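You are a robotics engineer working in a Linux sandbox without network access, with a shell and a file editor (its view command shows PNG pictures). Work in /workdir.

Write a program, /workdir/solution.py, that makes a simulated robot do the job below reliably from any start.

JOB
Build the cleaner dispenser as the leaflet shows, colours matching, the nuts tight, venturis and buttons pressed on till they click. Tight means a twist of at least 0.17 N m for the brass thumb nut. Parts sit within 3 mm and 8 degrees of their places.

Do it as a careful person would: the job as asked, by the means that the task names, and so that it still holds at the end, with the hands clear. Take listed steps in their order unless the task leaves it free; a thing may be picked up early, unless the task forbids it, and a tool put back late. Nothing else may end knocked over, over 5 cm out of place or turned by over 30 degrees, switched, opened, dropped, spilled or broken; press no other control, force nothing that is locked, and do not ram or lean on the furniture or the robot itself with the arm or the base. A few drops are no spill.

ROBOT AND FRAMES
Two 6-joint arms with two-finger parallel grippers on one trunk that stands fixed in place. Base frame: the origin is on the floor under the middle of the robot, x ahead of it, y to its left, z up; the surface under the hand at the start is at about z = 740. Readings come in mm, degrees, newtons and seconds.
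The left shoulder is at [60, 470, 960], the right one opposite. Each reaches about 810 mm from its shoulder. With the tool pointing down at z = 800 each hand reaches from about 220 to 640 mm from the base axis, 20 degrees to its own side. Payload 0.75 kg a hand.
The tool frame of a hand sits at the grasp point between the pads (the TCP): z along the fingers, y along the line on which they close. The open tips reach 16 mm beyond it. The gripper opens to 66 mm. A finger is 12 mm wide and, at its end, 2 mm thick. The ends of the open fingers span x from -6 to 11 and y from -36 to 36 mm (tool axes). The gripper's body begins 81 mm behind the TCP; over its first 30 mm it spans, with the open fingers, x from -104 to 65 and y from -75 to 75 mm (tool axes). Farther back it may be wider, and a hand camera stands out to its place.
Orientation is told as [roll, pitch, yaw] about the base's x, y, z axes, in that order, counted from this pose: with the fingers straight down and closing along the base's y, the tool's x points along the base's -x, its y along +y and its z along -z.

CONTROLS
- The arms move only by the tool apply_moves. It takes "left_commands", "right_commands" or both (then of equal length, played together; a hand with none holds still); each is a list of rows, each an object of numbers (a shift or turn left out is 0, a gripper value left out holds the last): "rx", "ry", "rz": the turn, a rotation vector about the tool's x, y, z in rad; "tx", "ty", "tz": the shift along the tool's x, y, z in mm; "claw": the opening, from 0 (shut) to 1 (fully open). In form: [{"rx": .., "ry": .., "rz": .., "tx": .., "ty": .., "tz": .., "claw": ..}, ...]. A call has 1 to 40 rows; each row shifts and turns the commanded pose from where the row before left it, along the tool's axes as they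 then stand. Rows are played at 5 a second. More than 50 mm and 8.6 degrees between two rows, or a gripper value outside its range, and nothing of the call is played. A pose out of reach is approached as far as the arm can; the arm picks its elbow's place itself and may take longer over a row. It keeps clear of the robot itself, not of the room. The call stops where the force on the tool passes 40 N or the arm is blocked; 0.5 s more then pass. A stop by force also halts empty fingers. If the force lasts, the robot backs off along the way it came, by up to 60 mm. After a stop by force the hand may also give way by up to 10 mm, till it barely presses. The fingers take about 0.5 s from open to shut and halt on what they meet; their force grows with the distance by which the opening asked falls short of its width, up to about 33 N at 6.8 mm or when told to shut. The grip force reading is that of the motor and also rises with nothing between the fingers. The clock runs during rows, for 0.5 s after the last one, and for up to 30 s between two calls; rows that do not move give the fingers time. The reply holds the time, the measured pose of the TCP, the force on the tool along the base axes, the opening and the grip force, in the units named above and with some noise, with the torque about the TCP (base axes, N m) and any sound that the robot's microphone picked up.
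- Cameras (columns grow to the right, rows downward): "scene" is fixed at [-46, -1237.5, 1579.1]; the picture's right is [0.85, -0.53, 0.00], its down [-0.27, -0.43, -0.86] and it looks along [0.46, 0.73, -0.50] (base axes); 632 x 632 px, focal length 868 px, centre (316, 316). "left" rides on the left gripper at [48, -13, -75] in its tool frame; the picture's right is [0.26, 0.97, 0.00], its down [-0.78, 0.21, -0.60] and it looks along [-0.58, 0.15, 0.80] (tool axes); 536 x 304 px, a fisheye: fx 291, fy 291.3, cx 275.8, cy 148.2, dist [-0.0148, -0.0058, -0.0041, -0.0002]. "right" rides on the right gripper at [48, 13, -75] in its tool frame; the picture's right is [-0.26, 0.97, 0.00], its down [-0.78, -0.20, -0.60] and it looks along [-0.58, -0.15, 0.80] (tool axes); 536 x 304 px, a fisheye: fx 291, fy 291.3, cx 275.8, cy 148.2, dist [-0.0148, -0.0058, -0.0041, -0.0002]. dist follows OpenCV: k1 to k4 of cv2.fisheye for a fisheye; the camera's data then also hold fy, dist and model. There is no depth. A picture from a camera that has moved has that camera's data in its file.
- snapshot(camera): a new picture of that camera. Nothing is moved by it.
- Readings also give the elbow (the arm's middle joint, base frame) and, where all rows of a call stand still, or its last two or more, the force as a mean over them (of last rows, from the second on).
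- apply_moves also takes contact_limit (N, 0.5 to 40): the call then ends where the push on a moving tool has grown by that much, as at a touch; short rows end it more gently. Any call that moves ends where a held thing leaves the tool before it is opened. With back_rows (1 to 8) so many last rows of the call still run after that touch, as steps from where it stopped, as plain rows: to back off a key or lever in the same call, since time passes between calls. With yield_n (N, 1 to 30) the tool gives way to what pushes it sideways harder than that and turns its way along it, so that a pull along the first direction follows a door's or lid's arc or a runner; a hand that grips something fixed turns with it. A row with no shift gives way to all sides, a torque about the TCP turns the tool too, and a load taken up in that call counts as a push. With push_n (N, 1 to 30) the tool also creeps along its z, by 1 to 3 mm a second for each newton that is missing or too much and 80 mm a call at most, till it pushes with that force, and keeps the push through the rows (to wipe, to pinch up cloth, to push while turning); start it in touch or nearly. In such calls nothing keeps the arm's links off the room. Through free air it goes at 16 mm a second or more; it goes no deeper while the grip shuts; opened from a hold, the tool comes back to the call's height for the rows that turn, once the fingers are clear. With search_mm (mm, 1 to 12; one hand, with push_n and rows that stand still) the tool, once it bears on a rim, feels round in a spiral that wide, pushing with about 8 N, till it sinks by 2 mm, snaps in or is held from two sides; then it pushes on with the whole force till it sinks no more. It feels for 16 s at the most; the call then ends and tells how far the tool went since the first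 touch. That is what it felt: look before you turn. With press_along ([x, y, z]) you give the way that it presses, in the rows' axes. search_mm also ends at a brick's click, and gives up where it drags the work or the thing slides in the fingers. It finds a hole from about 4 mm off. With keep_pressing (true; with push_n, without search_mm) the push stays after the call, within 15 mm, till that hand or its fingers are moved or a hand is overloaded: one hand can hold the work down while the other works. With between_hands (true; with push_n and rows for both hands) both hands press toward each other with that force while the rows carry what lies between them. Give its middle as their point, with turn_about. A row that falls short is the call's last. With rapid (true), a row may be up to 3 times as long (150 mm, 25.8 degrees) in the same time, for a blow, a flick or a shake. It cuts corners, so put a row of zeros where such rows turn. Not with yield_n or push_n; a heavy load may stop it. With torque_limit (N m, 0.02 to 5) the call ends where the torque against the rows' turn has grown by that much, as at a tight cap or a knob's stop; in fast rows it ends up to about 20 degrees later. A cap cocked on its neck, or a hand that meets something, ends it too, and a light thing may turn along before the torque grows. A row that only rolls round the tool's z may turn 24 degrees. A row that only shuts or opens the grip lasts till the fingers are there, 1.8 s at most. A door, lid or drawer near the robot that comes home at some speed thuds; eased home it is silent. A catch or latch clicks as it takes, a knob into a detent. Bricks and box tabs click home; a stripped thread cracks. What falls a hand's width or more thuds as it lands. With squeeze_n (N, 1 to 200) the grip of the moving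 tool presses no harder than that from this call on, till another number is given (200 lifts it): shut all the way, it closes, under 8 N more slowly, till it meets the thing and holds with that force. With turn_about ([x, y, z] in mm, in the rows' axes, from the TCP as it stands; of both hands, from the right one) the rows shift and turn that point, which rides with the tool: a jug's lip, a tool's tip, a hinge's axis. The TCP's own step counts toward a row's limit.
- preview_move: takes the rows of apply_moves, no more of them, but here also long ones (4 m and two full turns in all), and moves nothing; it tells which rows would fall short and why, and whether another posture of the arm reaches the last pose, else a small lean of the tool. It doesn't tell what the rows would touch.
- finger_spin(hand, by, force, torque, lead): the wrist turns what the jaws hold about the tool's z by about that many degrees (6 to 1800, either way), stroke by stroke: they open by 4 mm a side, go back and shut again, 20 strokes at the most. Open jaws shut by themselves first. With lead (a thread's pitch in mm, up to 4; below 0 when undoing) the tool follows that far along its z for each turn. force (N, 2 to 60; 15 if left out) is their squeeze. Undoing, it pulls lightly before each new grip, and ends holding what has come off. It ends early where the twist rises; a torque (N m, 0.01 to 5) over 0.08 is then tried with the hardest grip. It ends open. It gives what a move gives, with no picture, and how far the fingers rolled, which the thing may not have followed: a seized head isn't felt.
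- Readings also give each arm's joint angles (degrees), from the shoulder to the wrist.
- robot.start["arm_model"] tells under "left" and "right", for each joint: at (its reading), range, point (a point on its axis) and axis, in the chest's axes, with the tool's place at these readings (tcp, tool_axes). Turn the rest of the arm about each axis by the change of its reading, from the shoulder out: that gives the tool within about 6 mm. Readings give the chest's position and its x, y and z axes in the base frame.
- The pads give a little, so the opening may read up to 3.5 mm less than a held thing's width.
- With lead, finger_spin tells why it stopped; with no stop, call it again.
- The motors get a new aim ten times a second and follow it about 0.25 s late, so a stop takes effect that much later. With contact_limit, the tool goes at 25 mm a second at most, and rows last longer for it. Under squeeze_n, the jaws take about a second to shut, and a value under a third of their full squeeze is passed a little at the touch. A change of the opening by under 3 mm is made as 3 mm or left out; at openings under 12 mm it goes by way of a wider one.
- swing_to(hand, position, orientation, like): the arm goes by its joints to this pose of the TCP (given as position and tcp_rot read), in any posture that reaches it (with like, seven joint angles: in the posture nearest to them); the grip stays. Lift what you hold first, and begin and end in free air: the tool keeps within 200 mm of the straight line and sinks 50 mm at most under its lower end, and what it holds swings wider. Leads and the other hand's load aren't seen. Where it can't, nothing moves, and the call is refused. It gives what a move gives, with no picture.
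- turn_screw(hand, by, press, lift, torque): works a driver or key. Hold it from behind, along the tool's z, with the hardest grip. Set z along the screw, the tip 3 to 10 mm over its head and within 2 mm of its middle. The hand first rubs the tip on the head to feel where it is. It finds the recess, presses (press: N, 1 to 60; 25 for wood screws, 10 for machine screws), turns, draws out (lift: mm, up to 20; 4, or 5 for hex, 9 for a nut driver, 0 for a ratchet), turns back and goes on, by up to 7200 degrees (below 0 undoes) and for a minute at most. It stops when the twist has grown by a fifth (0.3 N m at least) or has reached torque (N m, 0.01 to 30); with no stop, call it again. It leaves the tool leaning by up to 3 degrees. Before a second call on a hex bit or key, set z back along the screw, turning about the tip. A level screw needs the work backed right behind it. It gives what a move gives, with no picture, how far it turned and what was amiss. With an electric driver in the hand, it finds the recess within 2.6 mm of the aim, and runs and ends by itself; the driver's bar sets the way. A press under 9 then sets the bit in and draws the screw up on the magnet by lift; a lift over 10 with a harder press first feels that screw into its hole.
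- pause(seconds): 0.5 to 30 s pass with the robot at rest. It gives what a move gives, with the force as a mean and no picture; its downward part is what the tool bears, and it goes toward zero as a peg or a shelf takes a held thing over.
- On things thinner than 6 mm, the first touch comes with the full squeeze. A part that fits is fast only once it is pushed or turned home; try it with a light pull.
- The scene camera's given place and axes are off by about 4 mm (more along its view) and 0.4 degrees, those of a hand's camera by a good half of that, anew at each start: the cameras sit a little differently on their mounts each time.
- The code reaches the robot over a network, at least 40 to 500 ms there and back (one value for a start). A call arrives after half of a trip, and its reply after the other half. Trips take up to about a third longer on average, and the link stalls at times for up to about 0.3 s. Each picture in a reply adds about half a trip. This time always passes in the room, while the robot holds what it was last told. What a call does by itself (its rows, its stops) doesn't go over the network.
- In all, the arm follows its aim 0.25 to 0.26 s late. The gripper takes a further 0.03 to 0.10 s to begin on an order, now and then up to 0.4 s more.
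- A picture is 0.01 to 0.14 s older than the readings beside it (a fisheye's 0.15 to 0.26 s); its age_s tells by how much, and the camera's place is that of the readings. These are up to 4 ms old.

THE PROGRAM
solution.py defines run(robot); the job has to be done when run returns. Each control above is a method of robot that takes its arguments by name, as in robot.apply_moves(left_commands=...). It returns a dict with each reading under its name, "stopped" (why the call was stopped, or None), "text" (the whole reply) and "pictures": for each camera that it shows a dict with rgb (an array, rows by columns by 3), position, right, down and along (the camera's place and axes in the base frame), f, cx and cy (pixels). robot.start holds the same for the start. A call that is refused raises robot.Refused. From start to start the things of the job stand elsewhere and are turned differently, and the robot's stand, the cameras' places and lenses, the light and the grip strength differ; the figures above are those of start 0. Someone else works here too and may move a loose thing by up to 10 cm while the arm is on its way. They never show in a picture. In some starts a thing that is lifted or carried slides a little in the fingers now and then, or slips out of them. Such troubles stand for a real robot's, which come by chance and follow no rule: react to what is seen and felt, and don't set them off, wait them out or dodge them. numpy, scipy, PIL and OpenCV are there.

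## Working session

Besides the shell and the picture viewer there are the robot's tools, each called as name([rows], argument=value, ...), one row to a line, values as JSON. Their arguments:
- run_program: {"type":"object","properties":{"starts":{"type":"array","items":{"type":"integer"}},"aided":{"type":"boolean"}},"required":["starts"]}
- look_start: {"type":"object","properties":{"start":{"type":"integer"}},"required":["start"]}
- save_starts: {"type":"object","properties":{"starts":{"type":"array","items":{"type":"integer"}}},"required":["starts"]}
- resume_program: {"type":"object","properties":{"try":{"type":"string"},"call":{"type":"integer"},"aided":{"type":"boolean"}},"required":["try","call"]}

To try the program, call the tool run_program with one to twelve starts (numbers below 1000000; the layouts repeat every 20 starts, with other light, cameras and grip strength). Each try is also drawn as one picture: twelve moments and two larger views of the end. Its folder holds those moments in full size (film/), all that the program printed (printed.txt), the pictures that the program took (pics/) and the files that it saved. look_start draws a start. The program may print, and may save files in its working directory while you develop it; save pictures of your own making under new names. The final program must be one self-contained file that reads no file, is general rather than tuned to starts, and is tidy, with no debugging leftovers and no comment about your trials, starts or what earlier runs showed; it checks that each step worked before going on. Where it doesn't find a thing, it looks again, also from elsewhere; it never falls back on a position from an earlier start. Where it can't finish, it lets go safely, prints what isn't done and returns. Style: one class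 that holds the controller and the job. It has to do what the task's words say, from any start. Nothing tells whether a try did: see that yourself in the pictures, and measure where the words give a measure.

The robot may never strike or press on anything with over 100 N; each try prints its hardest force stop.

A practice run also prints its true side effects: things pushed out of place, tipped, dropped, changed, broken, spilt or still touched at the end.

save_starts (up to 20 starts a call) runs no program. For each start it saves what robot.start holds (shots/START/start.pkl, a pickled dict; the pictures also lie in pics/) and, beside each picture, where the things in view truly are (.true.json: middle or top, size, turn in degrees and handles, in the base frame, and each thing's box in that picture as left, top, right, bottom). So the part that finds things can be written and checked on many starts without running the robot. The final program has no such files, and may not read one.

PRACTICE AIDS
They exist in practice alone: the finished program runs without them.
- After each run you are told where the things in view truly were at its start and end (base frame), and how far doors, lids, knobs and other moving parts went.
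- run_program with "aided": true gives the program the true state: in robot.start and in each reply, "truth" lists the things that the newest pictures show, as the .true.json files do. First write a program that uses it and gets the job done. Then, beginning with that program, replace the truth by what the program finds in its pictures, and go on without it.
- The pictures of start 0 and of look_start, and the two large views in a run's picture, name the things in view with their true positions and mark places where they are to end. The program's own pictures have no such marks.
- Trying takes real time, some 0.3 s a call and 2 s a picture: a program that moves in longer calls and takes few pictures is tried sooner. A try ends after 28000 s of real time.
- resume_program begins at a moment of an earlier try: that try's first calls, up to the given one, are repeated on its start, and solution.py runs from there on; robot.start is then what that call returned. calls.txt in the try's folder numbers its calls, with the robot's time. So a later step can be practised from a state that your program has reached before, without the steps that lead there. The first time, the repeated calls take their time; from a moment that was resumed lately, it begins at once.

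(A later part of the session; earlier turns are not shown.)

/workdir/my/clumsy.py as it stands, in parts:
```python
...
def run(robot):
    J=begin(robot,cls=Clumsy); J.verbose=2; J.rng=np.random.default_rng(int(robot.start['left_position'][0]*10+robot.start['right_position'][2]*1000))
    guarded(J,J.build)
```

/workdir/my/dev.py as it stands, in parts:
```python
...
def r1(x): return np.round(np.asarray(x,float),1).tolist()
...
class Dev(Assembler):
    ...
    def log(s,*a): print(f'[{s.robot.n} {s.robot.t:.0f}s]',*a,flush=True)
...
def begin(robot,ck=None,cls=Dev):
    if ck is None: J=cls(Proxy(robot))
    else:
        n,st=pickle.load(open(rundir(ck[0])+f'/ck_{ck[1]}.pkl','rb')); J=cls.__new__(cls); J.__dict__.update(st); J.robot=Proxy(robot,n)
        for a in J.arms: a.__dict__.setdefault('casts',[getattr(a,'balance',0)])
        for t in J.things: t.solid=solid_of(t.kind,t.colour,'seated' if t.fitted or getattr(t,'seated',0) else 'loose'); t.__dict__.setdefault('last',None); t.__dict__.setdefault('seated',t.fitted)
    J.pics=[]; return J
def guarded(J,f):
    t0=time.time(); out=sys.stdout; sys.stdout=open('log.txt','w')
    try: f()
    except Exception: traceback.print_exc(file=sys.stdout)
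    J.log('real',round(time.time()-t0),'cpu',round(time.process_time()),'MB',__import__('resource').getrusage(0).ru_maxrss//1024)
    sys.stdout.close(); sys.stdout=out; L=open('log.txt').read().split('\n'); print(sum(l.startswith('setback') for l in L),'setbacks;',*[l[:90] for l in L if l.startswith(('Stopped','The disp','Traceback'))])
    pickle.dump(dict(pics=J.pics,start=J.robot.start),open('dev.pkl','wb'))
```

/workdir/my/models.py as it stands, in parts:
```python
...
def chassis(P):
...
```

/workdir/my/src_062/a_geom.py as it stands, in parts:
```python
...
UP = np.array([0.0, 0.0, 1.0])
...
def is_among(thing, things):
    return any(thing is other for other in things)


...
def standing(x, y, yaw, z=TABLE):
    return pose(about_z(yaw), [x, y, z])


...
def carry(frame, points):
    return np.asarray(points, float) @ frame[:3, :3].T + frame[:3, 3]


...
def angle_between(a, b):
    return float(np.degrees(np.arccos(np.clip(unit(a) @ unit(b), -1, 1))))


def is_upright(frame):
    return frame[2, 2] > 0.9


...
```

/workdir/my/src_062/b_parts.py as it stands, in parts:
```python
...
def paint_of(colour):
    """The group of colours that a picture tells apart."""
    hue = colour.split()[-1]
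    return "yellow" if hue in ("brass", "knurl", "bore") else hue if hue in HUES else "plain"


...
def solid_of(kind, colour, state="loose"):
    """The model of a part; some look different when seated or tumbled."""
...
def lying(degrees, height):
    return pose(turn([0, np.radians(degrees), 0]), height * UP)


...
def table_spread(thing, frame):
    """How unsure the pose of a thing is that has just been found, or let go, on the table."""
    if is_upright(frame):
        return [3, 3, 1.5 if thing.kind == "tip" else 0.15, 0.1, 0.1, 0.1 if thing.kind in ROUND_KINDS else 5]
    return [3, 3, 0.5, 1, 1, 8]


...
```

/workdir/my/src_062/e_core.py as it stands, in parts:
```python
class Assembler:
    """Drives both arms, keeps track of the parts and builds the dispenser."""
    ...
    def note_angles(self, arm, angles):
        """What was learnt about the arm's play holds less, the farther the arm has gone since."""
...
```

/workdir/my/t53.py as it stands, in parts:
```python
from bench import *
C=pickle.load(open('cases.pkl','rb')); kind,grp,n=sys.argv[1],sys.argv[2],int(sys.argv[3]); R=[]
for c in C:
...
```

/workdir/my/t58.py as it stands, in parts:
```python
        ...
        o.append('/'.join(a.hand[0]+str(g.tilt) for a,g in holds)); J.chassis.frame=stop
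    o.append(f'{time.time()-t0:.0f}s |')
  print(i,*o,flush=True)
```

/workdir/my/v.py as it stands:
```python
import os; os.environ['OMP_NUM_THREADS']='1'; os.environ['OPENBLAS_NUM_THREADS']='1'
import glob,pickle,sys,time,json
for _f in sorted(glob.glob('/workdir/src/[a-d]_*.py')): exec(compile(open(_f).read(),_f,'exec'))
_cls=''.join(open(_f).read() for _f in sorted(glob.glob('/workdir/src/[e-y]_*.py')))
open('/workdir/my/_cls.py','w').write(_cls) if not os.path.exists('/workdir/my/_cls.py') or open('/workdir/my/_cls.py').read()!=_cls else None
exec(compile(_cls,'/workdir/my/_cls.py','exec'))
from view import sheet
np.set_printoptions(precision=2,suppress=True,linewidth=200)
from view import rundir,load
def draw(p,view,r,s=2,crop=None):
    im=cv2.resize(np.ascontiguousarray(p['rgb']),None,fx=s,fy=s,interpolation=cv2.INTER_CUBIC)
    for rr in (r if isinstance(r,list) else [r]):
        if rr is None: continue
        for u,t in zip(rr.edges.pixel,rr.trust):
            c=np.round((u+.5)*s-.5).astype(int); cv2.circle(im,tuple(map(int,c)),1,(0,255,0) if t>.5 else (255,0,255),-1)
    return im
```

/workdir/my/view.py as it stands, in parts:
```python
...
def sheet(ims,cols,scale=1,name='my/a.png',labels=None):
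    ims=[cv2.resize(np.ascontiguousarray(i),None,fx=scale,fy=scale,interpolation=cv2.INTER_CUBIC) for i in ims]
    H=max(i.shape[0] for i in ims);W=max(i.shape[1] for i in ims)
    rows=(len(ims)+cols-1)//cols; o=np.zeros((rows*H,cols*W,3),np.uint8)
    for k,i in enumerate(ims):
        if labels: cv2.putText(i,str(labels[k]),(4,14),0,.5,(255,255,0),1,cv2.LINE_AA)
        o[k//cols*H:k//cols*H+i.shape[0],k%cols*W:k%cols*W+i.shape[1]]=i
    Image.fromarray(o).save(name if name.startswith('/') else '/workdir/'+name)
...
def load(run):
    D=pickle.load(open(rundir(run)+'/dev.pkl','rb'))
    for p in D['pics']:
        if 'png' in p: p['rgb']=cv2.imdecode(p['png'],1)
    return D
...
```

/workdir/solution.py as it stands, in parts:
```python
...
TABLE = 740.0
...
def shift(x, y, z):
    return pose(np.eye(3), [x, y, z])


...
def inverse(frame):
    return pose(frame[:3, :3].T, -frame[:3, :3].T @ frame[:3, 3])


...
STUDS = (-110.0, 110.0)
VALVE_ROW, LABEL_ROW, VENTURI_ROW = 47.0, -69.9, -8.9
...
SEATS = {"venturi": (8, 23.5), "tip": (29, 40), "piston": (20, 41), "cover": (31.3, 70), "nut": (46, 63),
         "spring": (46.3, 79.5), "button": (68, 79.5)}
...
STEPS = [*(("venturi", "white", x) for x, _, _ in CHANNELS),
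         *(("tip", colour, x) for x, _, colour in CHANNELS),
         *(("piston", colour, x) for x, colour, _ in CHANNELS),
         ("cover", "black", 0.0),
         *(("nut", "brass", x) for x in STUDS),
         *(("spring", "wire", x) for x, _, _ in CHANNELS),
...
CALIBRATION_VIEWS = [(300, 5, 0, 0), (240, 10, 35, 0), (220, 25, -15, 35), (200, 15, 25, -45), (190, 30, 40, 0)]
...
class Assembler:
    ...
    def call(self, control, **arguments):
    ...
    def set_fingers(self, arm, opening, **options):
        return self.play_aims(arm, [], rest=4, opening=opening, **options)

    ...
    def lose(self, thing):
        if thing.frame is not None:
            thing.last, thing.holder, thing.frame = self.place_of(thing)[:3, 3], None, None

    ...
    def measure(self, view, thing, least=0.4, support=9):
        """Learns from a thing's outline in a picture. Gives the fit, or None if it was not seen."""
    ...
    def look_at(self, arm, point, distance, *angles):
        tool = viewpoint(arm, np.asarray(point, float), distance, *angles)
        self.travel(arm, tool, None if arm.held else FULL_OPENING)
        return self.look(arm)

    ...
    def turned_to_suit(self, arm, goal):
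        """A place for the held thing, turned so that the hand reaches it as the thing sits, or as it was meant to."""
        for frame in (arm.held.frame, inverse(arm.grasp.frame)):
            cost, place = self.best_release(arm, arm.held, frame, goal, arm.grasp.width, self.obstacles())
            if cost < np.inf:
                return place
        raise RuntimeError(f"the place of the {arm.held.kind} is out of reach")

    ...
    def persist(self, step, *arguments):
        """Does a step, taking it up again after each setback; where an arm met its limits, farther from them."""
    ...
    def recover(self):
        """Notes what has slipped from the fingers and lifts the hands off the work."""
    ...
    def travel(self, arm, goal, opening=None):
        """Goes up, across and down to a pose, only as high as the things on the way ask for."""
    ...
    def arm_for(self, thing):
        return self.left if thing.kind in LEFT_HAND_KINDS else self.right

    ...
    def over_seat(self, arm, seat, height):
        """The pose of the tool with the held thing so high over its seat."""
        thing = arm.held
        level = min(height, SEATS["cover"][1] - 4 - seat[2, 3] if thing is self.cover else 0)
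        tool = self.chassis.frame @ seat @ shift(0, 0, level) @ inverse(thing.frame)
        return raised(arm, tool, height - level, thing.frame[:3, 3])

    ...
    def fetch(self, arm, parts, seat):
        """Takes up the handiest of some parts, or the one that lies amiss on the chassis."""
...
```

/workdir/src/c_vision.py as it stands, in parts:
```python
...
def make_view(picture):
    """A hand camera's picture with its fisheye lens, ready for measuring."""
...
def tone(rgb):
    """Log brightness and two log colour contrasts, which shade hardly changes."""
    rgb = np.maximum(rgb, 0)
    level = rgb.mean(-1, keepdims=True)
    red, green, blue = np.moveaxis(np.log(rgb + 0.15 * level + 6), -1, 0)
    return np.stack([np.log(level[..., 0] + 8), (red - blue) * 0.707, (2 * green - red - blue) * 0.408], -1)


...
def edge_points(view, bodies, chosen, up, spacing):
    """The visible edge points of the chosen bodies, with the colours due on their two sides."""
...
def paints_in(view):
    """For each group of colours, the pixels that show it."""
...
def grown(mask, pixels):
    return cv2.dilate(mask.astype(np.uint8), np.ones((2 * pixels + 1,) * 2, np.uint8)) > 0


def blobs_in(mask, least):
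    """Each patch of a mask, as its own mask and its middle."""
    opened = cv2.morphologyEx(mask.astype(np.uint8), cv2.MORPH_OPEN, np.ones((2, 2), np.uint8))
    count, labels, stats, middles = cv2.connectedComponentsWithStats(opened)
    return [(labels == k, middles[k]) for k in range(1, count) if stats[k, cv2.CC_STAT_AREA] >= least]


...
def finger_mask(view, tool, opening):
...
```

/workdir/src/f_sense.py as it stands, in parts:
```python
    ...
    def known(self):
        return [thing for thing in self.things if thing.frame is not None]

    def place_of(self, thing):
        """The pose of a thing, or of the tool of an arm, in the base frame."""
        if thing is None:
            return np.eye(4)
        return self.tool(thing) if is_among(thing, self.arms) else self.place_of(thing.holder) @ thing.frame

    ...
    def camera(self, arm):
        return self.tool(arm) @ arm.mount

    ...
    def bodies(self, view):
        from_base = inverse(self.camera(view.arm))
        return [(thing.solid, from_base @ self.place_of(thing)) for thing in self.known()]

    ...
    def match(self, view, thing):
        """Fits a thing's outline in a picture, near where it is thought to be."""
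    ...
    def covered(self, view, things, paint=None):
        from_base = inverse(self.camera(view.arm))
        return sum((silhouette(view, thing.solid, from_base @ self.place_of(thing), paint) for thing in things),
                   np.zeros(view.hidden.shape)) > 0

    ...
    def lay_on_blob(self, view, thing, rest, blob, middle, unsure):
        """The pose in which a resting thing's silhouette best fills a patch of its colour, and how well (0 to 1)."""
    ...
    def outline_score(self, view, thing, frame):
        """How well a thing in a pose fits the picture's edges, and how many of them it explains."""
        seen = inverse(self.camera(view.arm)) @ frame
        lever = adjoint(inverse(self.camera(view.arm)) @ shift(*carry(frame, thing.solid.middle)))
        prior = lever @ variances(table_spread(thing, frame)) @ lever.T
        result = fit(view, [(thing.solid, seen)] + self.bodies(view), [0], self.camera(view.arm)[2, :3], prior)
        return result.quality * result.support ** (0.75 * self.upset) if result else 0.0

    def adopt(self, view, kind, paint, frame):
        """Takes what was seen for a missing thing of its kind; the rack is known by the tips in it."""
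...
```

View /workdir/my/a.png

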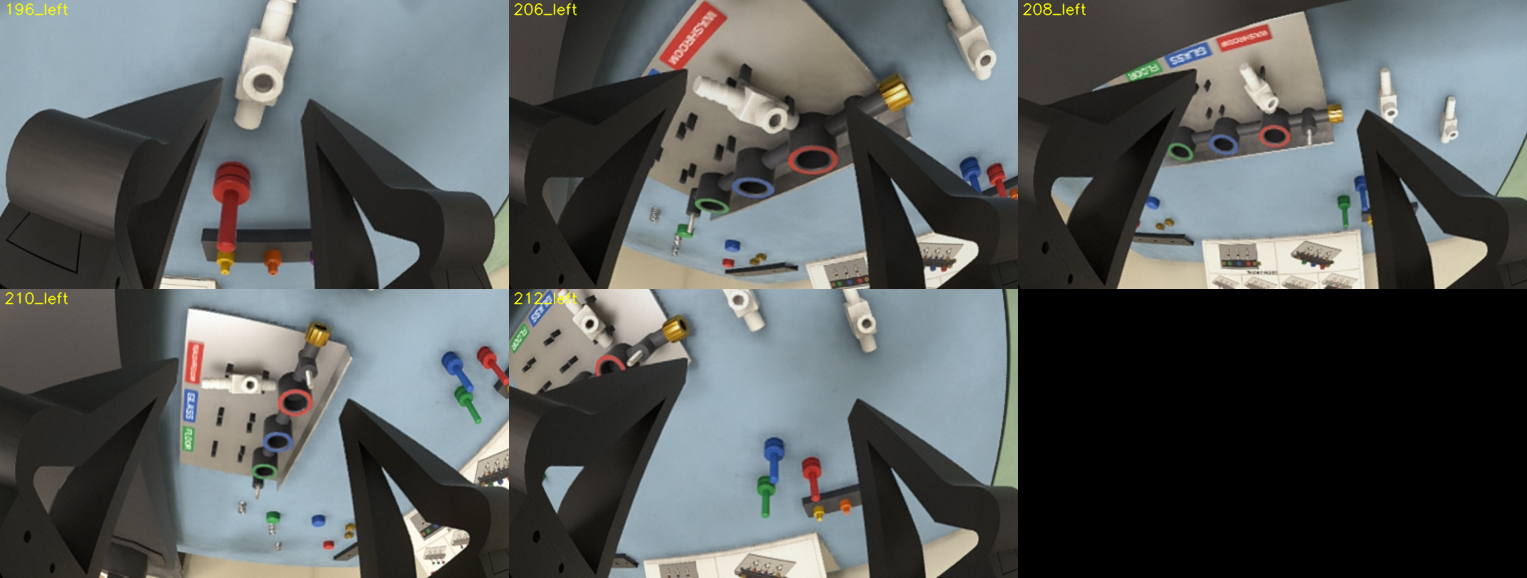

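```bash
cd /workdir; cat > my/perch_data.py <<'EOF'
import sys; sys.path.insert(0,'/workdir/my')
from drops import *
class Collector(Dropper):
    cases=None
    def shed(s,thing):
        arm=s.arm_for(thing); x=s.rng.choice([-68,0,68]) if thing.kind!='nut' else s.rng.choice(STUDS)
        seat=shift(x,VENTURI_ROW if thing.kind in('venturi','tip') else VALVE_ROW,SEATS[thing.kind][0])
        s.fetch(arm,[thing],seat)
        seat=inverse(s.chassis.frame)@s.turned_to_suit(arm,s.chassis.frame@seat)
        off=shift(*s.rng.normal(0,[22,22]),0)
        high=max(SEATS[thing.kind][1],60 if thing.kind!='venturi' else 0)-seat[2,3]+s.rng.uniform(15,40)
        s.travel(arm,off@s.over_seat(arm,seat,high))
        s.set_fingers(arm,66); s.lose(thing); arm.held=None; s.upset=True; s.call('pause',seconds=1)
        views=[]
        for d,a in ((200,(15,0,0)),(230,(10,35,0)),(230,(10,-35,0))):
            v=s.look_at(arm,np.r_[thing.last[:2],TABLE],d,*a); s.measure(v,s.chassis)
            st=copy.deepcopy({k:x for k,x in vars(s).items() if k not in('robot','pics','_p','_nut','cases','rng')})
            views.append((len(s.pics)-1,st,s.robot.truth))
        s.cases.append((s.things.index(thing) if 0 else [t is thing for t in s.things].index(True),views))
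        s.log('SHED',thing.kind,thing.colour,r1(thing.last))
    def go(s,stage):
        s.persist(s.get_ready); s.persist(s.draw_chassis_near)
        for arm in s.arms: s.persist(s.calibrate,arm,CALIBRATION_VIEWS[1:3])
        for step in STEPS[:stage]: s.persist(s.install,*step)
        rest=[t for t in s.things[3:] if not t.fitted]
        kinds={0:['venturi']*2+['piston','button'],3:['tip','tip','piston','piston'],10:['nut','spring','button','button','spring','nut']}[stage]
        for k in kinds:
            t=[t for t in rest if t.kind==k][0]; rest=[o for o in rest if o is not t]
            try: s.shed(t)
            except RuntimeError as e: s.log('failed',e); s.recover()
def run(robot):
    J=begin(robot,cls=Collector); J.verbose=1; J.cases=[]
    seed=int(robot.start['left_position'][0]*10+robot.start['right_position'][2]*1000); J.rng=np.random.default_rng(seed)
    n=int(open('/workdir/my/stage.txt').read())
    guarded(J,lambda:J.go(n)); pickle.dump(J.cases,open('cases.pkl','wb'))
EOF
echo 0 > my/stage.txt; cp my/perch_data.py solution.py
```

```text
(no output)
```

run_program(starts=[1,2,5,12,14,17], aided=true)

```text
start 1: the program ran to its end; ended at 468 s after 259 calls; force stops 0; side effects: none; picture: runs/064_start1/film.png
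truly, at the start (base frame, mm): dispenser chassis middle [553.0, 7.0, 771.0], turned -82.0 degrees; red piston middle [579.0, 262.0, 770.0], turned 108.0 degrees; yellow metering tip middle [675.0, 242.0, 758.0], turned 82.0 degrees; return spring middle [362.0, -127.0, 751.0], turned 126.0 degrees; blue piston middle [625.0, 341.0, 770.0], turned 87.0 degrees; purple metering tip middle [686.0, 321.0, 758.0], turned 82.0 degrees; return spring middle [407.0, -221.0, 751.0], turned 72.0 degrees; green piston middle [531.0, 212.0, 770.0], turned 94.0 degrees; orange metering tip middle [681.0, 282.0, 758.0], turned 82.0 degrees; return spring middle [514.0, -250.0, 751.0], turned 118.0 degrees; valve cover middle [669.0, -335.0, 747.0], turned -90.0 degrees; venturi middle [368.0, 140.0, 756.0], turned -84.0 degrees; red push button middle [545.0, -371.0, 749.0], turned 91.0 degrees; venturi middle [428.0, 199.0, 756.0], turned -94.0 degrees; blue push button middle [410.0, -171.0, 749.0], turned 115.0 degrees; venturi middle [402.0, 318.0, 756.0], turned -126.0 degrees
truly, at the end (base frame, mm): dispenser chassis middle [283.0, -2.0, 771.0], turned -91.0 degrees; red piston middle [332.0, -55.0, 770.0], turned 121.0 degrees; yellow metering tip middle [675.0, 242.0, 758.0], turned 82.0 degrees; return spring middle [344.0, -211.0, 751.0], turned 126.0 degrees; blue piston middle [625.0, 341.0, 770.0], turned 87.0 degrees; purple metering tip middle [686.0, 321.0, 758.0], turned 82.0 degrees; return spring middle [407.0, -221.0, 751.0], turned 72.0 degrees; green piston middle [531.0, 212.0, 770.0], turned 94.0 degrees; orange metering tip middle [681.0, 282.0, 758.0], turned 82.0 degrees; return spring middle [514.0, -250.0, 751.0], turned 118.0 degrees; valve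 cover middle [669.0, -335.0, 747.0], turned -90.0 degrees; venturi middle [252.0, -117.0, 764.0], turned -66.0 degrees; red push button middle [348.0, 16.0, 771.0], turned 145.0 degrees; venturi middle [428.0, 199.0, 756.0], turned -94.0 degrees; blue push button middle [434.0, -286.0, 749.0], turned 101.0 degrees; venturi middle [268.0, 18.0, 758.0], turned -180.0 degrees
1 setbacks;

start 2: the program ran to its end; ended at 383 s after 200 calls; force stops 0; side effects: none; picture: runs/064_start2/film.png
truly, at the start (base frame, mm): dispenser chassis middle [536.0, -5.0, 771.0], turned -82.0 degrees; red piston middle [642.0, 192.0, 770.0], turned 104.0 degrees; yellow metering tip middle [713.0, 230.0, 758.0], turned 102.0 degrees; return spring middle [527.0, -314.0, 751.0], turned 80.0 degrees; blue piston middle [537.0, 278.0, 770.0], turned 98.0 degrees; purple metering tip middle [697.0, 308.0, 758.0], turned 102.0 degrees; return spring middle [539.0, -192.0, 751.0], turned 102.0 degrees; green piston middle [536.0, 180.0, 770.0], turned 72.0 degrees; orange metering tip middle [705.0, 269.0, 758.0], turned 102.0 degrees; return spring middle [381.0, -267.0, 751.0], turned 109.0 degrees; valve cover middle [666.0, -344.0, 747.0], turned -93.0 degrees; venturi middle [422.0, 204.0, 756.0], turned -74.0 degrees; red push button middle [526.0, -405.0, 749.0], turned 90.0 degrees; venturi middle [374.0, 147.0, 756.0], turned -101.0 degrees; blue push button middle [599.0, -231.0, 749.0], turned 84.0 degrees; venturi middle [401.0, 294.0, 756.0], turned -111.0 degrees
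truly, at the end (base frame, mm): dispenser chassis middle [296.0, -5.0, 771.0], turned -92.0 degrees; red piston middle [377.0, 12.0, 775.0], turned -66.0 degrees; yellow metering tip middle [713.0, 230.0, 758.0], turned 102.0 degrees; return spring middle [527.0, -314.0, 751.0], turned 80.0 degrees; blue piston middle [537.0, 278.0, 770.0], turned 98.0 degrees; purple metering tip middle [697.0, 308.0, 758.0], turned 102.0 degrees; return spring middle [539.0, -192.0, 751.0], turned 102.0 degrees; green piston middle [536.0, 180.0, 770.0], turned 72.0 degrees; orange metering tip middle [705.0, 269.0, 758.0], turned 102.0 degrees; return spring middle [381.0, -267.0, 751.0], turned 109.0 degrees; valve cover middle [666.0, -344.0, 747.0], turned -93.0 degrees; venturi middle [422.0, 204.0, 756.0], turned -74.0 degrees; red push button middle [341.0, -13.0, 790.0], turned 149.0 degrees; venturi middle [302.0, 29.0, 766.0], turned -116.0 degrees; blue push button middle [599.0, -231.0, 749.0], turned 84.0 degrees; venturi middle [280.0, 61.0, 771.0], turned -62.0 degrees
0 setbacks;

start 5: the program ran to its end; ended at 411 s after 221 calls; force stops 0; side effects: none; picture: runs/064_start5/film.png
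truly, at the start (base frame, mm): dispenser chassis middle [563.0, -31.0, 771.0], turned -76.0 degrees; red piston middle [594.0, 249.0, 770.0], turned 61.0 degrees; yellow metering tip middle [682.0, 248.0, 758.0], turned 83.0 degrees; return spring middle [390.0, -191.0, 751.0], turned 104.0 degrees; blue piston middle [606.0, 305.0, 770.0], turned 103.0 degrees; purple metering tip middle [692.0, 328.0, 758.0], turned 83.0 degrees; return spring middle [457.0, -234.0, 751.0], turned 56.0 degrees; green piston middle [567.0, 179.0, 770.0], turned 102.0 degrees; orange metering tip middle [687.0, 288.0, 758.0], turned 83.0 degrees; return spring middle [466.0, -329.0, 751.0], turned 52.0 degrees; valve cover middle [691.0, -377.0, 747.0], turned -104.0 degrees; venturi middle [498.0, 185.0, 756.0], turned -54.0 degrees; red push button middle [535.0, -381.0, 749.0], turned 78.0 degrees; venturi middle [374.0, 192.0, 756.0], turned -67.0 degrees; blue push button middle [402.0, -144.0, 749.0], turned 117.0 degrees; venturi middle [432.0, 346.0, 756.0], turned -65.0 degrees
truly, at the end (base frame, mm): dispenser chassis middle [283.0, -2.0, 771.0], turned -91.0 degrees; red piston middle [351.0, -23.0, 760.0], turned -7.0 degrees; yellow metering tip middle [682.0, 248.0, 758.0], turned 83.0 degrees; return spring middle [358.0, -225.0, 751.0], turned 103.0 degrees; blue piston middle [606.0, 305.0, 770.0], turned 103.0 degrees; purple metering tip middle [692.0, 328.0, 758.0], turned 83.0 degrees; return spring middle [457.0, -234.0, 751.0], turned 56.0 degrees; green piston middle [567.0, 179.0, 770.0], turned 102.0 degrees; orange metering tip middle [687.0, 288.0, 758.0], turned 83.0 degrees; return spring middle [466.0, -329.0, 751.0], turned 52.0 degrees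; valve cover middle [691.0, -377.0, 747.0], turned -104.0 degrees; venturi middle [498.0, 185.0, 756.0], turned -54.0 degrees; red push button middle [349.0, 21.0, 769.0], turned 170.0 degrees; venturi middle [298.0, 99.0, 786.0], turned -96.0 degrees; blue push button middle [405.0, -284.0, 749.0], turned 102.0 degrees; venturi middle [281.0, 25.0, 758.0], turned 3.0 degrees
0 setbacks;

start 12: the program ran to its end; ended at 366 s after 177 calls; force stops 0; side effects: none; picture: runs/064_start12/film.png
truly, at the start (base frame, mm): dispenser chassis middle [510.0, -9.0, 771.0], turned -108.0 degrees; red piston middle [539.0, 291.0, 770.0], turned 120.0 degrees; yellow metering tip middle [658.0, 239.0, 758.0], turned 92.0 degrees; return spring middle [467.0, -221.0, 751.0], turned 51.0 degrees; blue piston middle [601.0, 354.0, 770.0], turned 96.0 degrees; purple metering tip middle [655.0, 319.0, 758.0], turned 92.0 degrees; return spring middle [427.0, -233.0, 751.0], turned 123.0 degrees; green piston middle [678.0, 113.0, 770.0], turned 121.0 degrees; orange metering tip middle [657.0, 279.0, 758.0], turned 92.0 degrees; return spring middle [469.0, -305.0, 751.0], turned 52.0 degrees; valve cover middle [664.0, -384.0, 747.0], turned -86.0 degrees; venturi middle [413.0, 200.0, 756.0], turned -97.0 degrees; red push button middle [511.0, -368.0, 749.0], turned 118.0 degrees; venturi middle [520.0, 214.0, 756.0], turned -111.0 degrees; blue push button middle [532.0, -203.0, 749.0], turned 94.0 degrees; venturi middle [531.0, 356.0, 756.0], turned -95.0 degrees
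truly, at the end (base frame, mm): dispenser chassis middle [296.0, -4.0, 771.0], turned -91.0 degrees; red piston middle [468.0, -136.0, 752.0], turned 70.0 degrees; yellow metering tip middle [658.0, 239.0, 758.0], turned 92.0 degrees; return spring middle [467.0, -221.0, 751.0], turned 51.0 degrees; blue piston middle [601.0, 354.0, 770.0], turned 96.0 degrees; purple metering tip middle [655.0, 319.0, 758.0], turned 92.0 degrees; return spring middle [427.0, -233.0, 751.0], turned 123.0 degrees; green piston middle [678.0, 113.0, 770.0], turned 121.0 degrees; orange metering tip middle [657.0, 279.0, 758.0], turned 92.0 degrees; return spring middle [469.0, -305.0, 751.0], turned 52.0 degrees; valve cover middle [664.0, -384.0, 747.0], turned -86.0 degrees; venturi middle [266.0, -116.0, 758.0], turned -165.0 degrees; red push button middle [284.0, -20.0, 765.0], turned 9.0 degrees; venturi middle [520.0, 214.0, 756.0], turned -111.0 degrees; blue push button middle [532.0, -203.0, 749.0], turned 94.0 degrees; venturi middle [289.0, -109.0, 784.0], turned -88.0 degrees
0 setbacks;

start 14: the program ran to its end; ended at 344 s after 179 calls; force stops 0; side effects: none; picture: runs/064_start14/film.png
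truly, at the start (base frame, mm): dispenser chassis middle [545.0, -18.0, 771.0], turned -75.0 degrees; red piston middle [636.0, 188.0, 770.0], turned 78.0 degrees; yellow metering tip middle [642.0, 258.0, 758.0], turned 65.0 degrees; return spring middle [409.0, -219.0, 751.0], turned 113.0 degrees; blue piston middle [554.0, 329.0, 770.0], turned 102.0 degrees; purple metering tip middle [676.0, 331.0, 758.0], turned 65.0 degrees; return spring middle [341.0, -262.0, 751.0], turned 126.0 degrees; green piston middle [682.0, 188.0, 770.0], turned 90.0 degrees; orange metering tip middle [659.0, 295.0, 758.0], turned 65.0 degrees; return spring middle [413.0, -275.0, 751.0], turned 108.0 degrees; valve cover middle [662.0, -327.0, 747.0], turned -88.0 degrees; venturi middle [478.0, 209.0, 756.0], turned -87.0 degrees; red push button middle [531.0, -365.0, 749.0], turned 60.0 degrees; venturi middle [464.0, 273.0, 756.0], turned -96.0 degrees; blue push button middle [536.0, -224.0, 749.0], turned 76.0 degrees; venturi middle [465.0, 356.0, 756.0], turned -78.0 degrees
truly, at the end (base frame, mm): dispenser chassis middle [295.0, -5.0, 771.0], turned -91.0 degrees; red piston middle [250.0, -55.0, 760.0], turned -100.0 degrees; yellow metering tip middle [642.0, 258.0, 758.0], turned 65.0 degrees; return spring middle [409.0, -219.0, 751.0], turned 113.0 degrees; blue piston middle [554.0, 329.0, 770.0], turned 102.0 degrees; purple metering tip middle [676.0, 331.0, 758.0], turned 65.0 degrees; return spring middle [341.0, -262.0, 751.0], turned 126.0 degrees; green piston middle [682.0, 188.0, 770.0], turned 90.0 degrees; orange metering tip middle [659.0, 295.0, 758.0], turned 65.0 degrees; return spring middle [413.0, -275.0, 751.0], turned 108.0 degrees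; valve cover middle [662.0, -327.0, 747.0], turned -88.0 degrees; venturi middle [478.0, 209.0, 756.0], turned -87.0 degrees; red push button middle [286.0, -34.0, 764.0], turned 95.0 degrees; venturi middle [277.0, -86.0, 771.0], turned -127.0 degrees; blue push button middle [536.0, -224.0, 749.0], turned 76.0 degrees; venturi middle [278.0, 60.0, 767.0], turned -110.0 degrees
0 setbacks;

start 17: the program ran to its end; ended at 323 s after 166 calls; force stops 0; side effects: none; picture: runs/064_start17/film.png
truly, at the start (base frame, mm): dispenser chassis middle [507.0, -54.0, 771.0], turned -105.0 degrees; red piston middle [520.0, 267.0, 770.0], turned 91.0 degrees; yellow metering tip middle [657.0, 213.0, 758.0], turned 94.0 degrees; return spring middle [517.0, -314.0, 751.0], turned 98.0 degrees; blue piston middle [462.0, 286.0, 770.0], turned 111.0 degrees; purple metering tip middle [651.0, 293.0, 758.0], turned 94.0 degrees; return spring middle [430.0, -305.0, 751.0], turned 98.0 degrees; green piston middle [676.0, 114.0, 770.0], turned 98.0 degrees; orange metering tip middle [654.0, 253.0, 758.0], turned 94.0 degrees; return spring middle [360.0, -296.0, 751.0], turned 77.0 degrees; valve cover middle [711.0, -367.0, 747.0], turned -88.0 degrees; venturi middle [504.0, 179.0, 756.0], turned -89.0 degrees; red push button middle [550.0, -366.0, 749.0], turned 67.0 degrees; venturi middle [396.0, 168.0, 756.0], turned -97.0 degrees; blue push button middle [507.0, -247.0, 749.0], turned 83.0 degrees; venturi middle [516.0, 360.0, 756.0], turned -74.0 degrees
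truly, at the end (base frame, mm): dispenser chassis middle [284.0, -4.0, 771.0], turned -91.0 degrees; red piston middle [261.0, -55.0, 760.0], turned 93.0 degrees; yellow metering tip middle [657.0, 213.0, 758.0], turned 94.0 degrees; return spring middle [517.0, -314.0, 751.0], turned 98.0 degrees; blue piston middle [462.0, 286.0, 770.0], turned 111.0 degrees; purple metering tip middle [651.0, 293.0, 758.0], turned 94.0 degrees; return spring middle [430.0, -305.0, 751.0], turned 98.0 degrees; green piston middle [676.0, 114.0, 770.0], turned 98.0 degrees; orange metering tip middle [654.0, 253.0, 758.0], turned 94.0 degrees; return spring middle [360.0, -296.0, 751.0], turned 77.0 degrees; valve cover middle [711.0, -367.0, 747.0], turned -88.0 degrees; venturi middle [504.0, 179.0, 756.0], turned -89.0 degrees; red push button middle [350.0, -38.0, 763.0], turned 74.0 degrees; venturi middle [316.0, 195.0, 756.0], turned -96.0 degrees; blue push button middle [507.0, -247.0, 749.0], turned 83.0 degrees; venturi middle [258.0, -25.0, 758.0], turned 1.0 degrees
0 setbacks;
```

```bash
cd /workdir/my; cp solution_062.py ../solution.py; cat > t73.py <<'EOF'
from dev import *
def cases(runs):
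    out=[]
    for d in sorted(sum((glob.glob(f'/workdir/runs/{r:03d}_start*') for r in runs),[])):
        if not os.path.exists(d+'/cases.pkl'): continue
        P=pickle.load(open(d+'/dev.pkl','rb'))['pics']
        for k,views in pickle.load(open(d+'/cases.pkl','rb')):
            out.append((d.split('/')[-1],k,[(dict(P[i],rgb=cv2.imdecode(P[i]['png'],1)),st,tr) for i,st,tr in views]))
    return out
if __name__=='__main__':
    C=cases(eval(sys.argv[1]))
    sheet([c[2][0][0]['rgb'][:260,110:430] for c in C],6,.8,labels=[f"{n} {c[2][0][1]['things'][c[1]].kind}" for n,c in enumerate(C)])
    print(C[0][2][0][2][:3])
EOF
python3 t73.py "[64]"
```

```text
[{'name': 'dispenser chassis', 'centre': [283.0, -2.0, 771.0], 'size': [286.0, 170.0, 63.0], 'yaw': -91.0, 'tilt': 0, 'foot_top_z': [740.0, 803.0]}, {'name': 'red piston', 'centre': [579.0, 262.0, 770.0], 'size': [24.0, 24.0, 60.0], 'yaw': 108.0, 'tilt': 0, 'foot_top_z': [740.0, 800.0]}, {'name': 'yellow metering tip', 'centre': [675.0, 242.0, 758.0], 'size': [15.0, 15.0, 31.0], 'yaw': 82.0, 'tilt': 0, 'foot_top_z': [743.0, 774.0]}]
```

View /workdir/my/a.png

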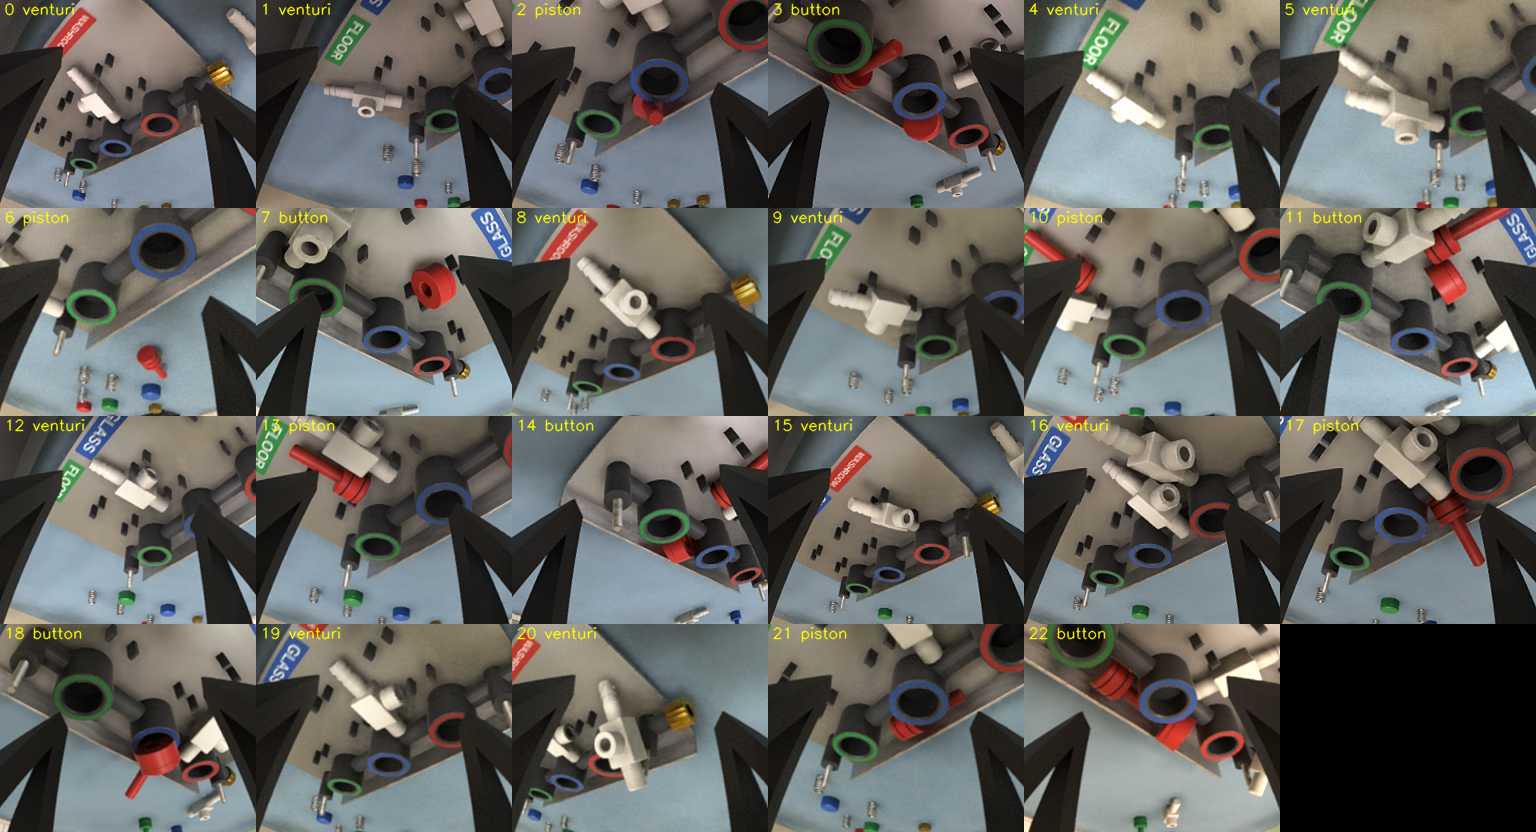

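```bash
cd /workdir/my; cat > t74.py <<'EOF'
from t73 import *
def restore(p,st):
    J=Assembler.__new__(Assembler); J.__dict__.update(copy.deepcopy(st)); arm=J.arms[p['cam']=='right']
    v=make_view(p); v.arm=arm; v.hidden=finger_mask(v,inverse(arm.mount),arm.opening); v.balance=p['balance']; v.paints=paints_in(v)
    return J,v
def brighter(view,area,sig=25,th=.1):
    level, metal = tone(view.rgb)[..., 0], np.float32(area & view.paints["white"])
    around = cv2.GaussianBlur(level * metal, (0, 0), sig) / (cv2.GaussianBlur(metal, (0, 0), sig) + 1e-6)
    return (level > around + th) & view.paints["white"]
if __name__=='__main__':
    C=cases([64]); ims=[]
    for n,(name,k,views) in enumerate(C):
        if views[0][1]['things'][k].kind!='venturi': continue
        for p,st,tr in views[:2]:
            J,v=restore(p,st); area=J.covered(v,[J.chassis])&~v.hidden
            m=brighter(v,area,30,.06)&grown(area,25)&~v.hidden
            im=p['rgb'].copy(); im[m]=im[m]*.5+np.array([0,127,0]); ims.append(im[:260,110:430])
    sheet(ims,6,.8)
EOF
python3 t74.py
```

```text
(no output)
```

View /workdir/my/a.png

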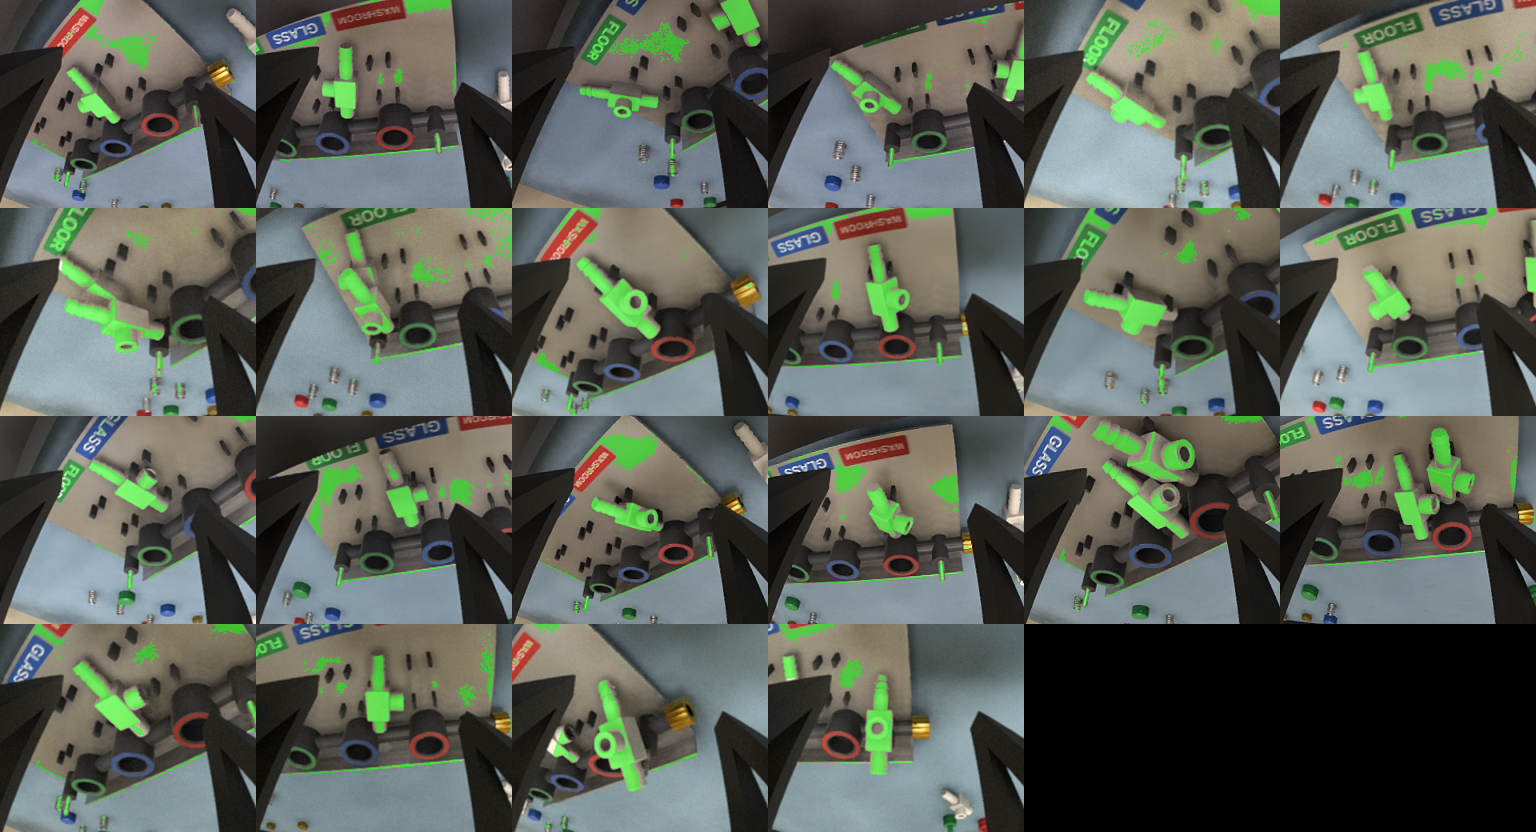

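```bash
cd /workdir; cat > my/e.py <<'EOF'
import glob
def sub(f,a,b):
    p=glob.glob('/workdir/src/'+f+'*')[0]; s=open(p).read(); assert s.count(a)==1,(f,s.count(a),a); open(p,'w').write(s.replace(a,b))
EOF
python3 - <<'EOF'
import sys; sys.path.insert(0,'my')
from e import sub
sub('b_parts','''def table_spread(thing, frame):
    """How unsure the pose of a thing is that has just been found, or let go, on the table."""
    if is_upright(frame):
''','''def underside(thing, frame):
    return carry(frame, thing.solid.skin)[:, 2].min()


def is_perched(thing, frame):
    """Whether a thing rests on something higher than the table."""
    return underside(thing, frame) > TABLE + 5


def resting_spread(thing, frame):
    """How unsure the pose of a thing is that has just been found, or let go."""
    if is_perched(thing, frame):
        return [6, 6, 10, 14, 14, 10]
    if is_upright(frame):
''')
sub('c_vision','''def silhouette(view''','''def standing_out(view, area):
    """The white pixels that are brighter than the bare metal of an area around them."""
    level, metal = tone(view.rgb)[..., 0], np.float32(area & view.paints["white"])
    total, weight = (cv2.GaussianBlur(values, (0, 0), 30) for values in (level * metal, metal))
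    return view.paints["white"] & (level > total / (weight + 1e-6) + 0.08)


def silhouette(view''')
sub('f_sense','''    def outline_score(self''','''    def spot_perched(self, view, thing):
        """Looks for a missing part on top of the chassis, the cover or the rack, where it may lie any way."""
        supports = [other for other in self.things[:3] if other.frame is not None]
        area, paint = self.covered(view, supports) & ~view.hidden, paint_of(thing.colour)
        others = [other for other in self.known() if paint != "plain" or not is_among(other, supports)]
        taken = view.hidden | grown(self.covered(view, others, paint), 2)
        patches = standing_out(view, area & ~taken) if paint == "plain" else view.paints[thing.colour]
        like, guesses = SimpleNamespace(kind=thing.kind, solid=solid_of(thing.kind, thing.colour, "tumbled")), []
        for blob, middle in blobs_in(patches & ~taken, 120):
            for height, degrees in product((22, 42), PERCHES[thing.kind]) if area[blob].mean() > 0.3 else ():
                rest = lying(degrees, height) @ shift(*-like.solid.middle)
                frame, overlap = self.lay_on_blob(view, like, rest, blob, middle, taken)
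                guesses.append((overlap, frame))
        guesses = sorted(guesses, key=lambda guess: -guess[0])[:6]
        frames = [frame for overlap, frame in guesses if overlap > 0.4]
        if frames:
            self.adopt(view, thing.kind, paint, max(frames, key=lambda frame: self.outline_score(view, like, frame)))

    def outline_score(self''')
sub('b_parts','''

def underside(''','''# The tilts from which a part's pose is sought where it may lie any way.
PERCHES = {"venturi": (-90, -45, 0, 45, 90), "tip": (0, 45, 90), "piston": (0, 35, 65, 90, 115),
           "spring": (0, 90), "button": (0, 45, 90, 135, 180), "nut": (0, 45, 90, 135, 180)}


def underside(''')
EOF
sed -i 's/table_spread/resting_spread/g' src/*.py; grep -n "resting_spread" src/*.py | cut -c1-150
cat > my/t75.py <<'EOF'
from t74 import *
NAMES={'venturi':'venturi','piston':'piston','button':'button','tip':'tip','nut':'nut','spring':'spring'}
def overlay(J,v,t,rgb):
    im=cv2.resize(rgb,None,fx=1.5,fy=1.5,interpolation=cv2.INTER_CUBIC)
    if t.frame is not None:
        e=edge_points(v,J.bodies(v),[[o is t for o in J.known()].index(True)],J.camera(v.arm)[2,:3],2.0)
        for u in e.pixel: cv2.circle(im,tuple(map(int,np.round((u+.5)*1.5-.5))),0,(0,255,0),-1)
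    return im[:390,165:645]
def err(J,t,tr,st0):
    c=carry(J.place_of(t),t.solid.middle); ch=[w for w in tr if 'chassis' in w['name']][0]
    F=standing(*ch['centre'][:2],ch['yaw'])@shift(8,-2,0)
    c=carry(F@inverse(J.chassis.frame),c)
    w=min([w for w in tr if t.kind in w['name']] or [ch],key=lambda w:np.linalg.norm(c-w['centre']))
    return f"{(c-w['centre']).round(0)} tilt {angle_between(J.place_of(t)[:3,2],UP):.0f}/{w['tilt']}"
if __name__=='__main__':
  C=cases(eval(sys.argv[1])); ims=[]; lab=[]
  for n,(name,k,views) in enumerate(C):
    if len(sys.argv)>2 and n not in eval(sys.argv[2]): continue
    J,_=restore(*views[-1][:2]); t=J.things[k]; out=[]; t0=time.time()
    for o in J.things:
        if o.frame is None and o is not t: o.kind='gone'
    for p,st,tr in views:
        _,v=restore(p,st); arm=v.arm=J.arms[p['cam']=='right']; J.note_angles(arm,p['angles']); J.measure(v,J.chassis)
        if t.frame is None:
            J.spot_perched(v,t); out.append('found '+err(J,t,tr,st) if t.frame is not None else 'none')
            if t.frame is not None: r=J.match(v,t); out[-1]+=f' q{r.quality:.2f}' if r else ''
        else:
            r=J.measure(v,t); out.append(f'q{r.quality:.2f} '+err(J,t,tr,st) if r else 'LOST')
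            if not r: t.frame=None
    _,v=restore(*views[0][:2]); v.arm=arm; J.note_angles(arm,views[0][0]['angles']); J.measure(v,J.chassis)
    ims.append(overlay(J,v,t,views[0][0]['rgb'])); lab.append(n)
    print(n,t.kind,' | '.join(out),f'{time.time()-t0:.0f}s',flush=True)
  sheet(ims,6,.54,labels=lab)
EOF
cd my; python3 t75.py "[64]"
```

```text
src/b_parts.py:138:def resting_spread(thing, frame):
src/f_sense.py:271:        prior = lever @ variances(resting_spread(thing, frame)) @ lever.T
src/f_sense.py:284:                self.put_down(thing, None, frame, resting_spread(thing, frame), carry(frame, thing.solid.middle))
src/h_handle.py:95:        self.loosen(thing, resting_spread(thing, expected) * np.array([0.5, 0.5, 0, 0.5, 0.5, 0.4]))
src/h_handle.py:140:        self.let_go(arm, None, frame, resting_spread(thing, frame))
0 venturi found [-10.  11.  13.] tilt 40/90 q0.51 | LOST | found [-1. -1. -0.] tilt 89/90 q0.84 3s
1 venturi found [ 1. -2. -1.] tilt 0/0 q0.88 | q0.88 [ 1. -1.  0.] tilt 0/0 | q0.85 [ 1. -1.  0.] tilt 0/0 2s
2 piston none | found [ 24.  -3. -20.] tilt 108/37 q0.80 | LOST 2s
3 button found [ 7. 10. -8.] tilt 110/62 q0.66 | LOST | found [ 2.  3. -2.] tilt 64/62 q0.82 2s
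4 venturi found [-1. -1. -0.] tilt 88/90 q0.86 | q0.87 [-1.  0.  1.] tilt 88/90 | q0.82 [-1.  0.  0.] tilt 88/90 2s
5 venturi none | none | found [-1. -1.  1.] tilt 9/10 q0.83 3s
6 piston none | none | none 1s
7 button found [ 1.  1. -2.] tilt 10/124 q0.67 | q0.45 [ 1.  2. -2.] tilt 10/124 | LOST 1s
8 venturi none | none | found [ 0. -2. -1.] tilt 55/55 q0.81 4s
9 venturi found [ 2. -4. -4.] tilt 64/67 q0.83 | q0.87 [ 1. -1. -1.] tilt 65/67 | q0.83 [ 0. -1. -0.] tilt 65/67 2s
10 piston found [-2. -0.  2.] tilt 65/90 q0.62 | LOST | found [-1. -3. -3.] tilt 89/90 q0.57 1s
11 button none | found [ 1.  1. -1.] tilt 107/104 q0.75 | q0.67 [ 1. -1.  1.] tilt 101/104 2s
12 venturi found [ 1. -1. -1.] tilt 92/90 q0.80 | q0.84 [ 0. -0. -0.] tilt 92/90 | q0.71 [ 0. -1. -0.] tilt 92/90 2s
13 piston found [-0. -2.  1.] tilt 90/90 q0.65 | LOST | found [ -2. -13. -14.] tilt 104/90 q0.73 2s
14 button found [ 7. 16. -9.] tilt 106/90 q0.82 | LOST | found [ 2.  1. -0.] tilt 92/90 q0.68 2s
15 venturi found [-0. -8. -4.] tilt 47/59 q0.54 | LOST | none 3s
16 venturi found [ 2. -3. -3.] tilt 66/67 q0.83 | q0.75 [ 2. -1. -1.] tilt 65/67 | q0.84 [ 1. -1. -0.] tilt 66/67 2s
17 piston found [ 4. -3. -2.] tilt 44/52 q0.78 | LOST | found [ 1. -3. -3.] tilt 50/52 q0.77 2s
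18 button none | none | found [ 36.  10. -30.] tilt 67/55 q0.64 2s
19 venturi found [-0. -2. -1.] tilt 93/90 q0.76 | q0.76 [-1. -0.  0.] tilt 92/90 | q0.75 [-1. -0.  0.] tilt 92/90 2s
20 venturi none | found [  9.   2. -21.] tilt 94/50 q0.54 | LOST 3s
21 piston found [  8. -34. -10.] tilt 125/90 q0.57 | q0.59 [  2. -28.  -4.] tilt 124/90 | LOST 1s
22 button none | none | found [-1. -0.  1.] tilt 88/121 q0.59 2s
```

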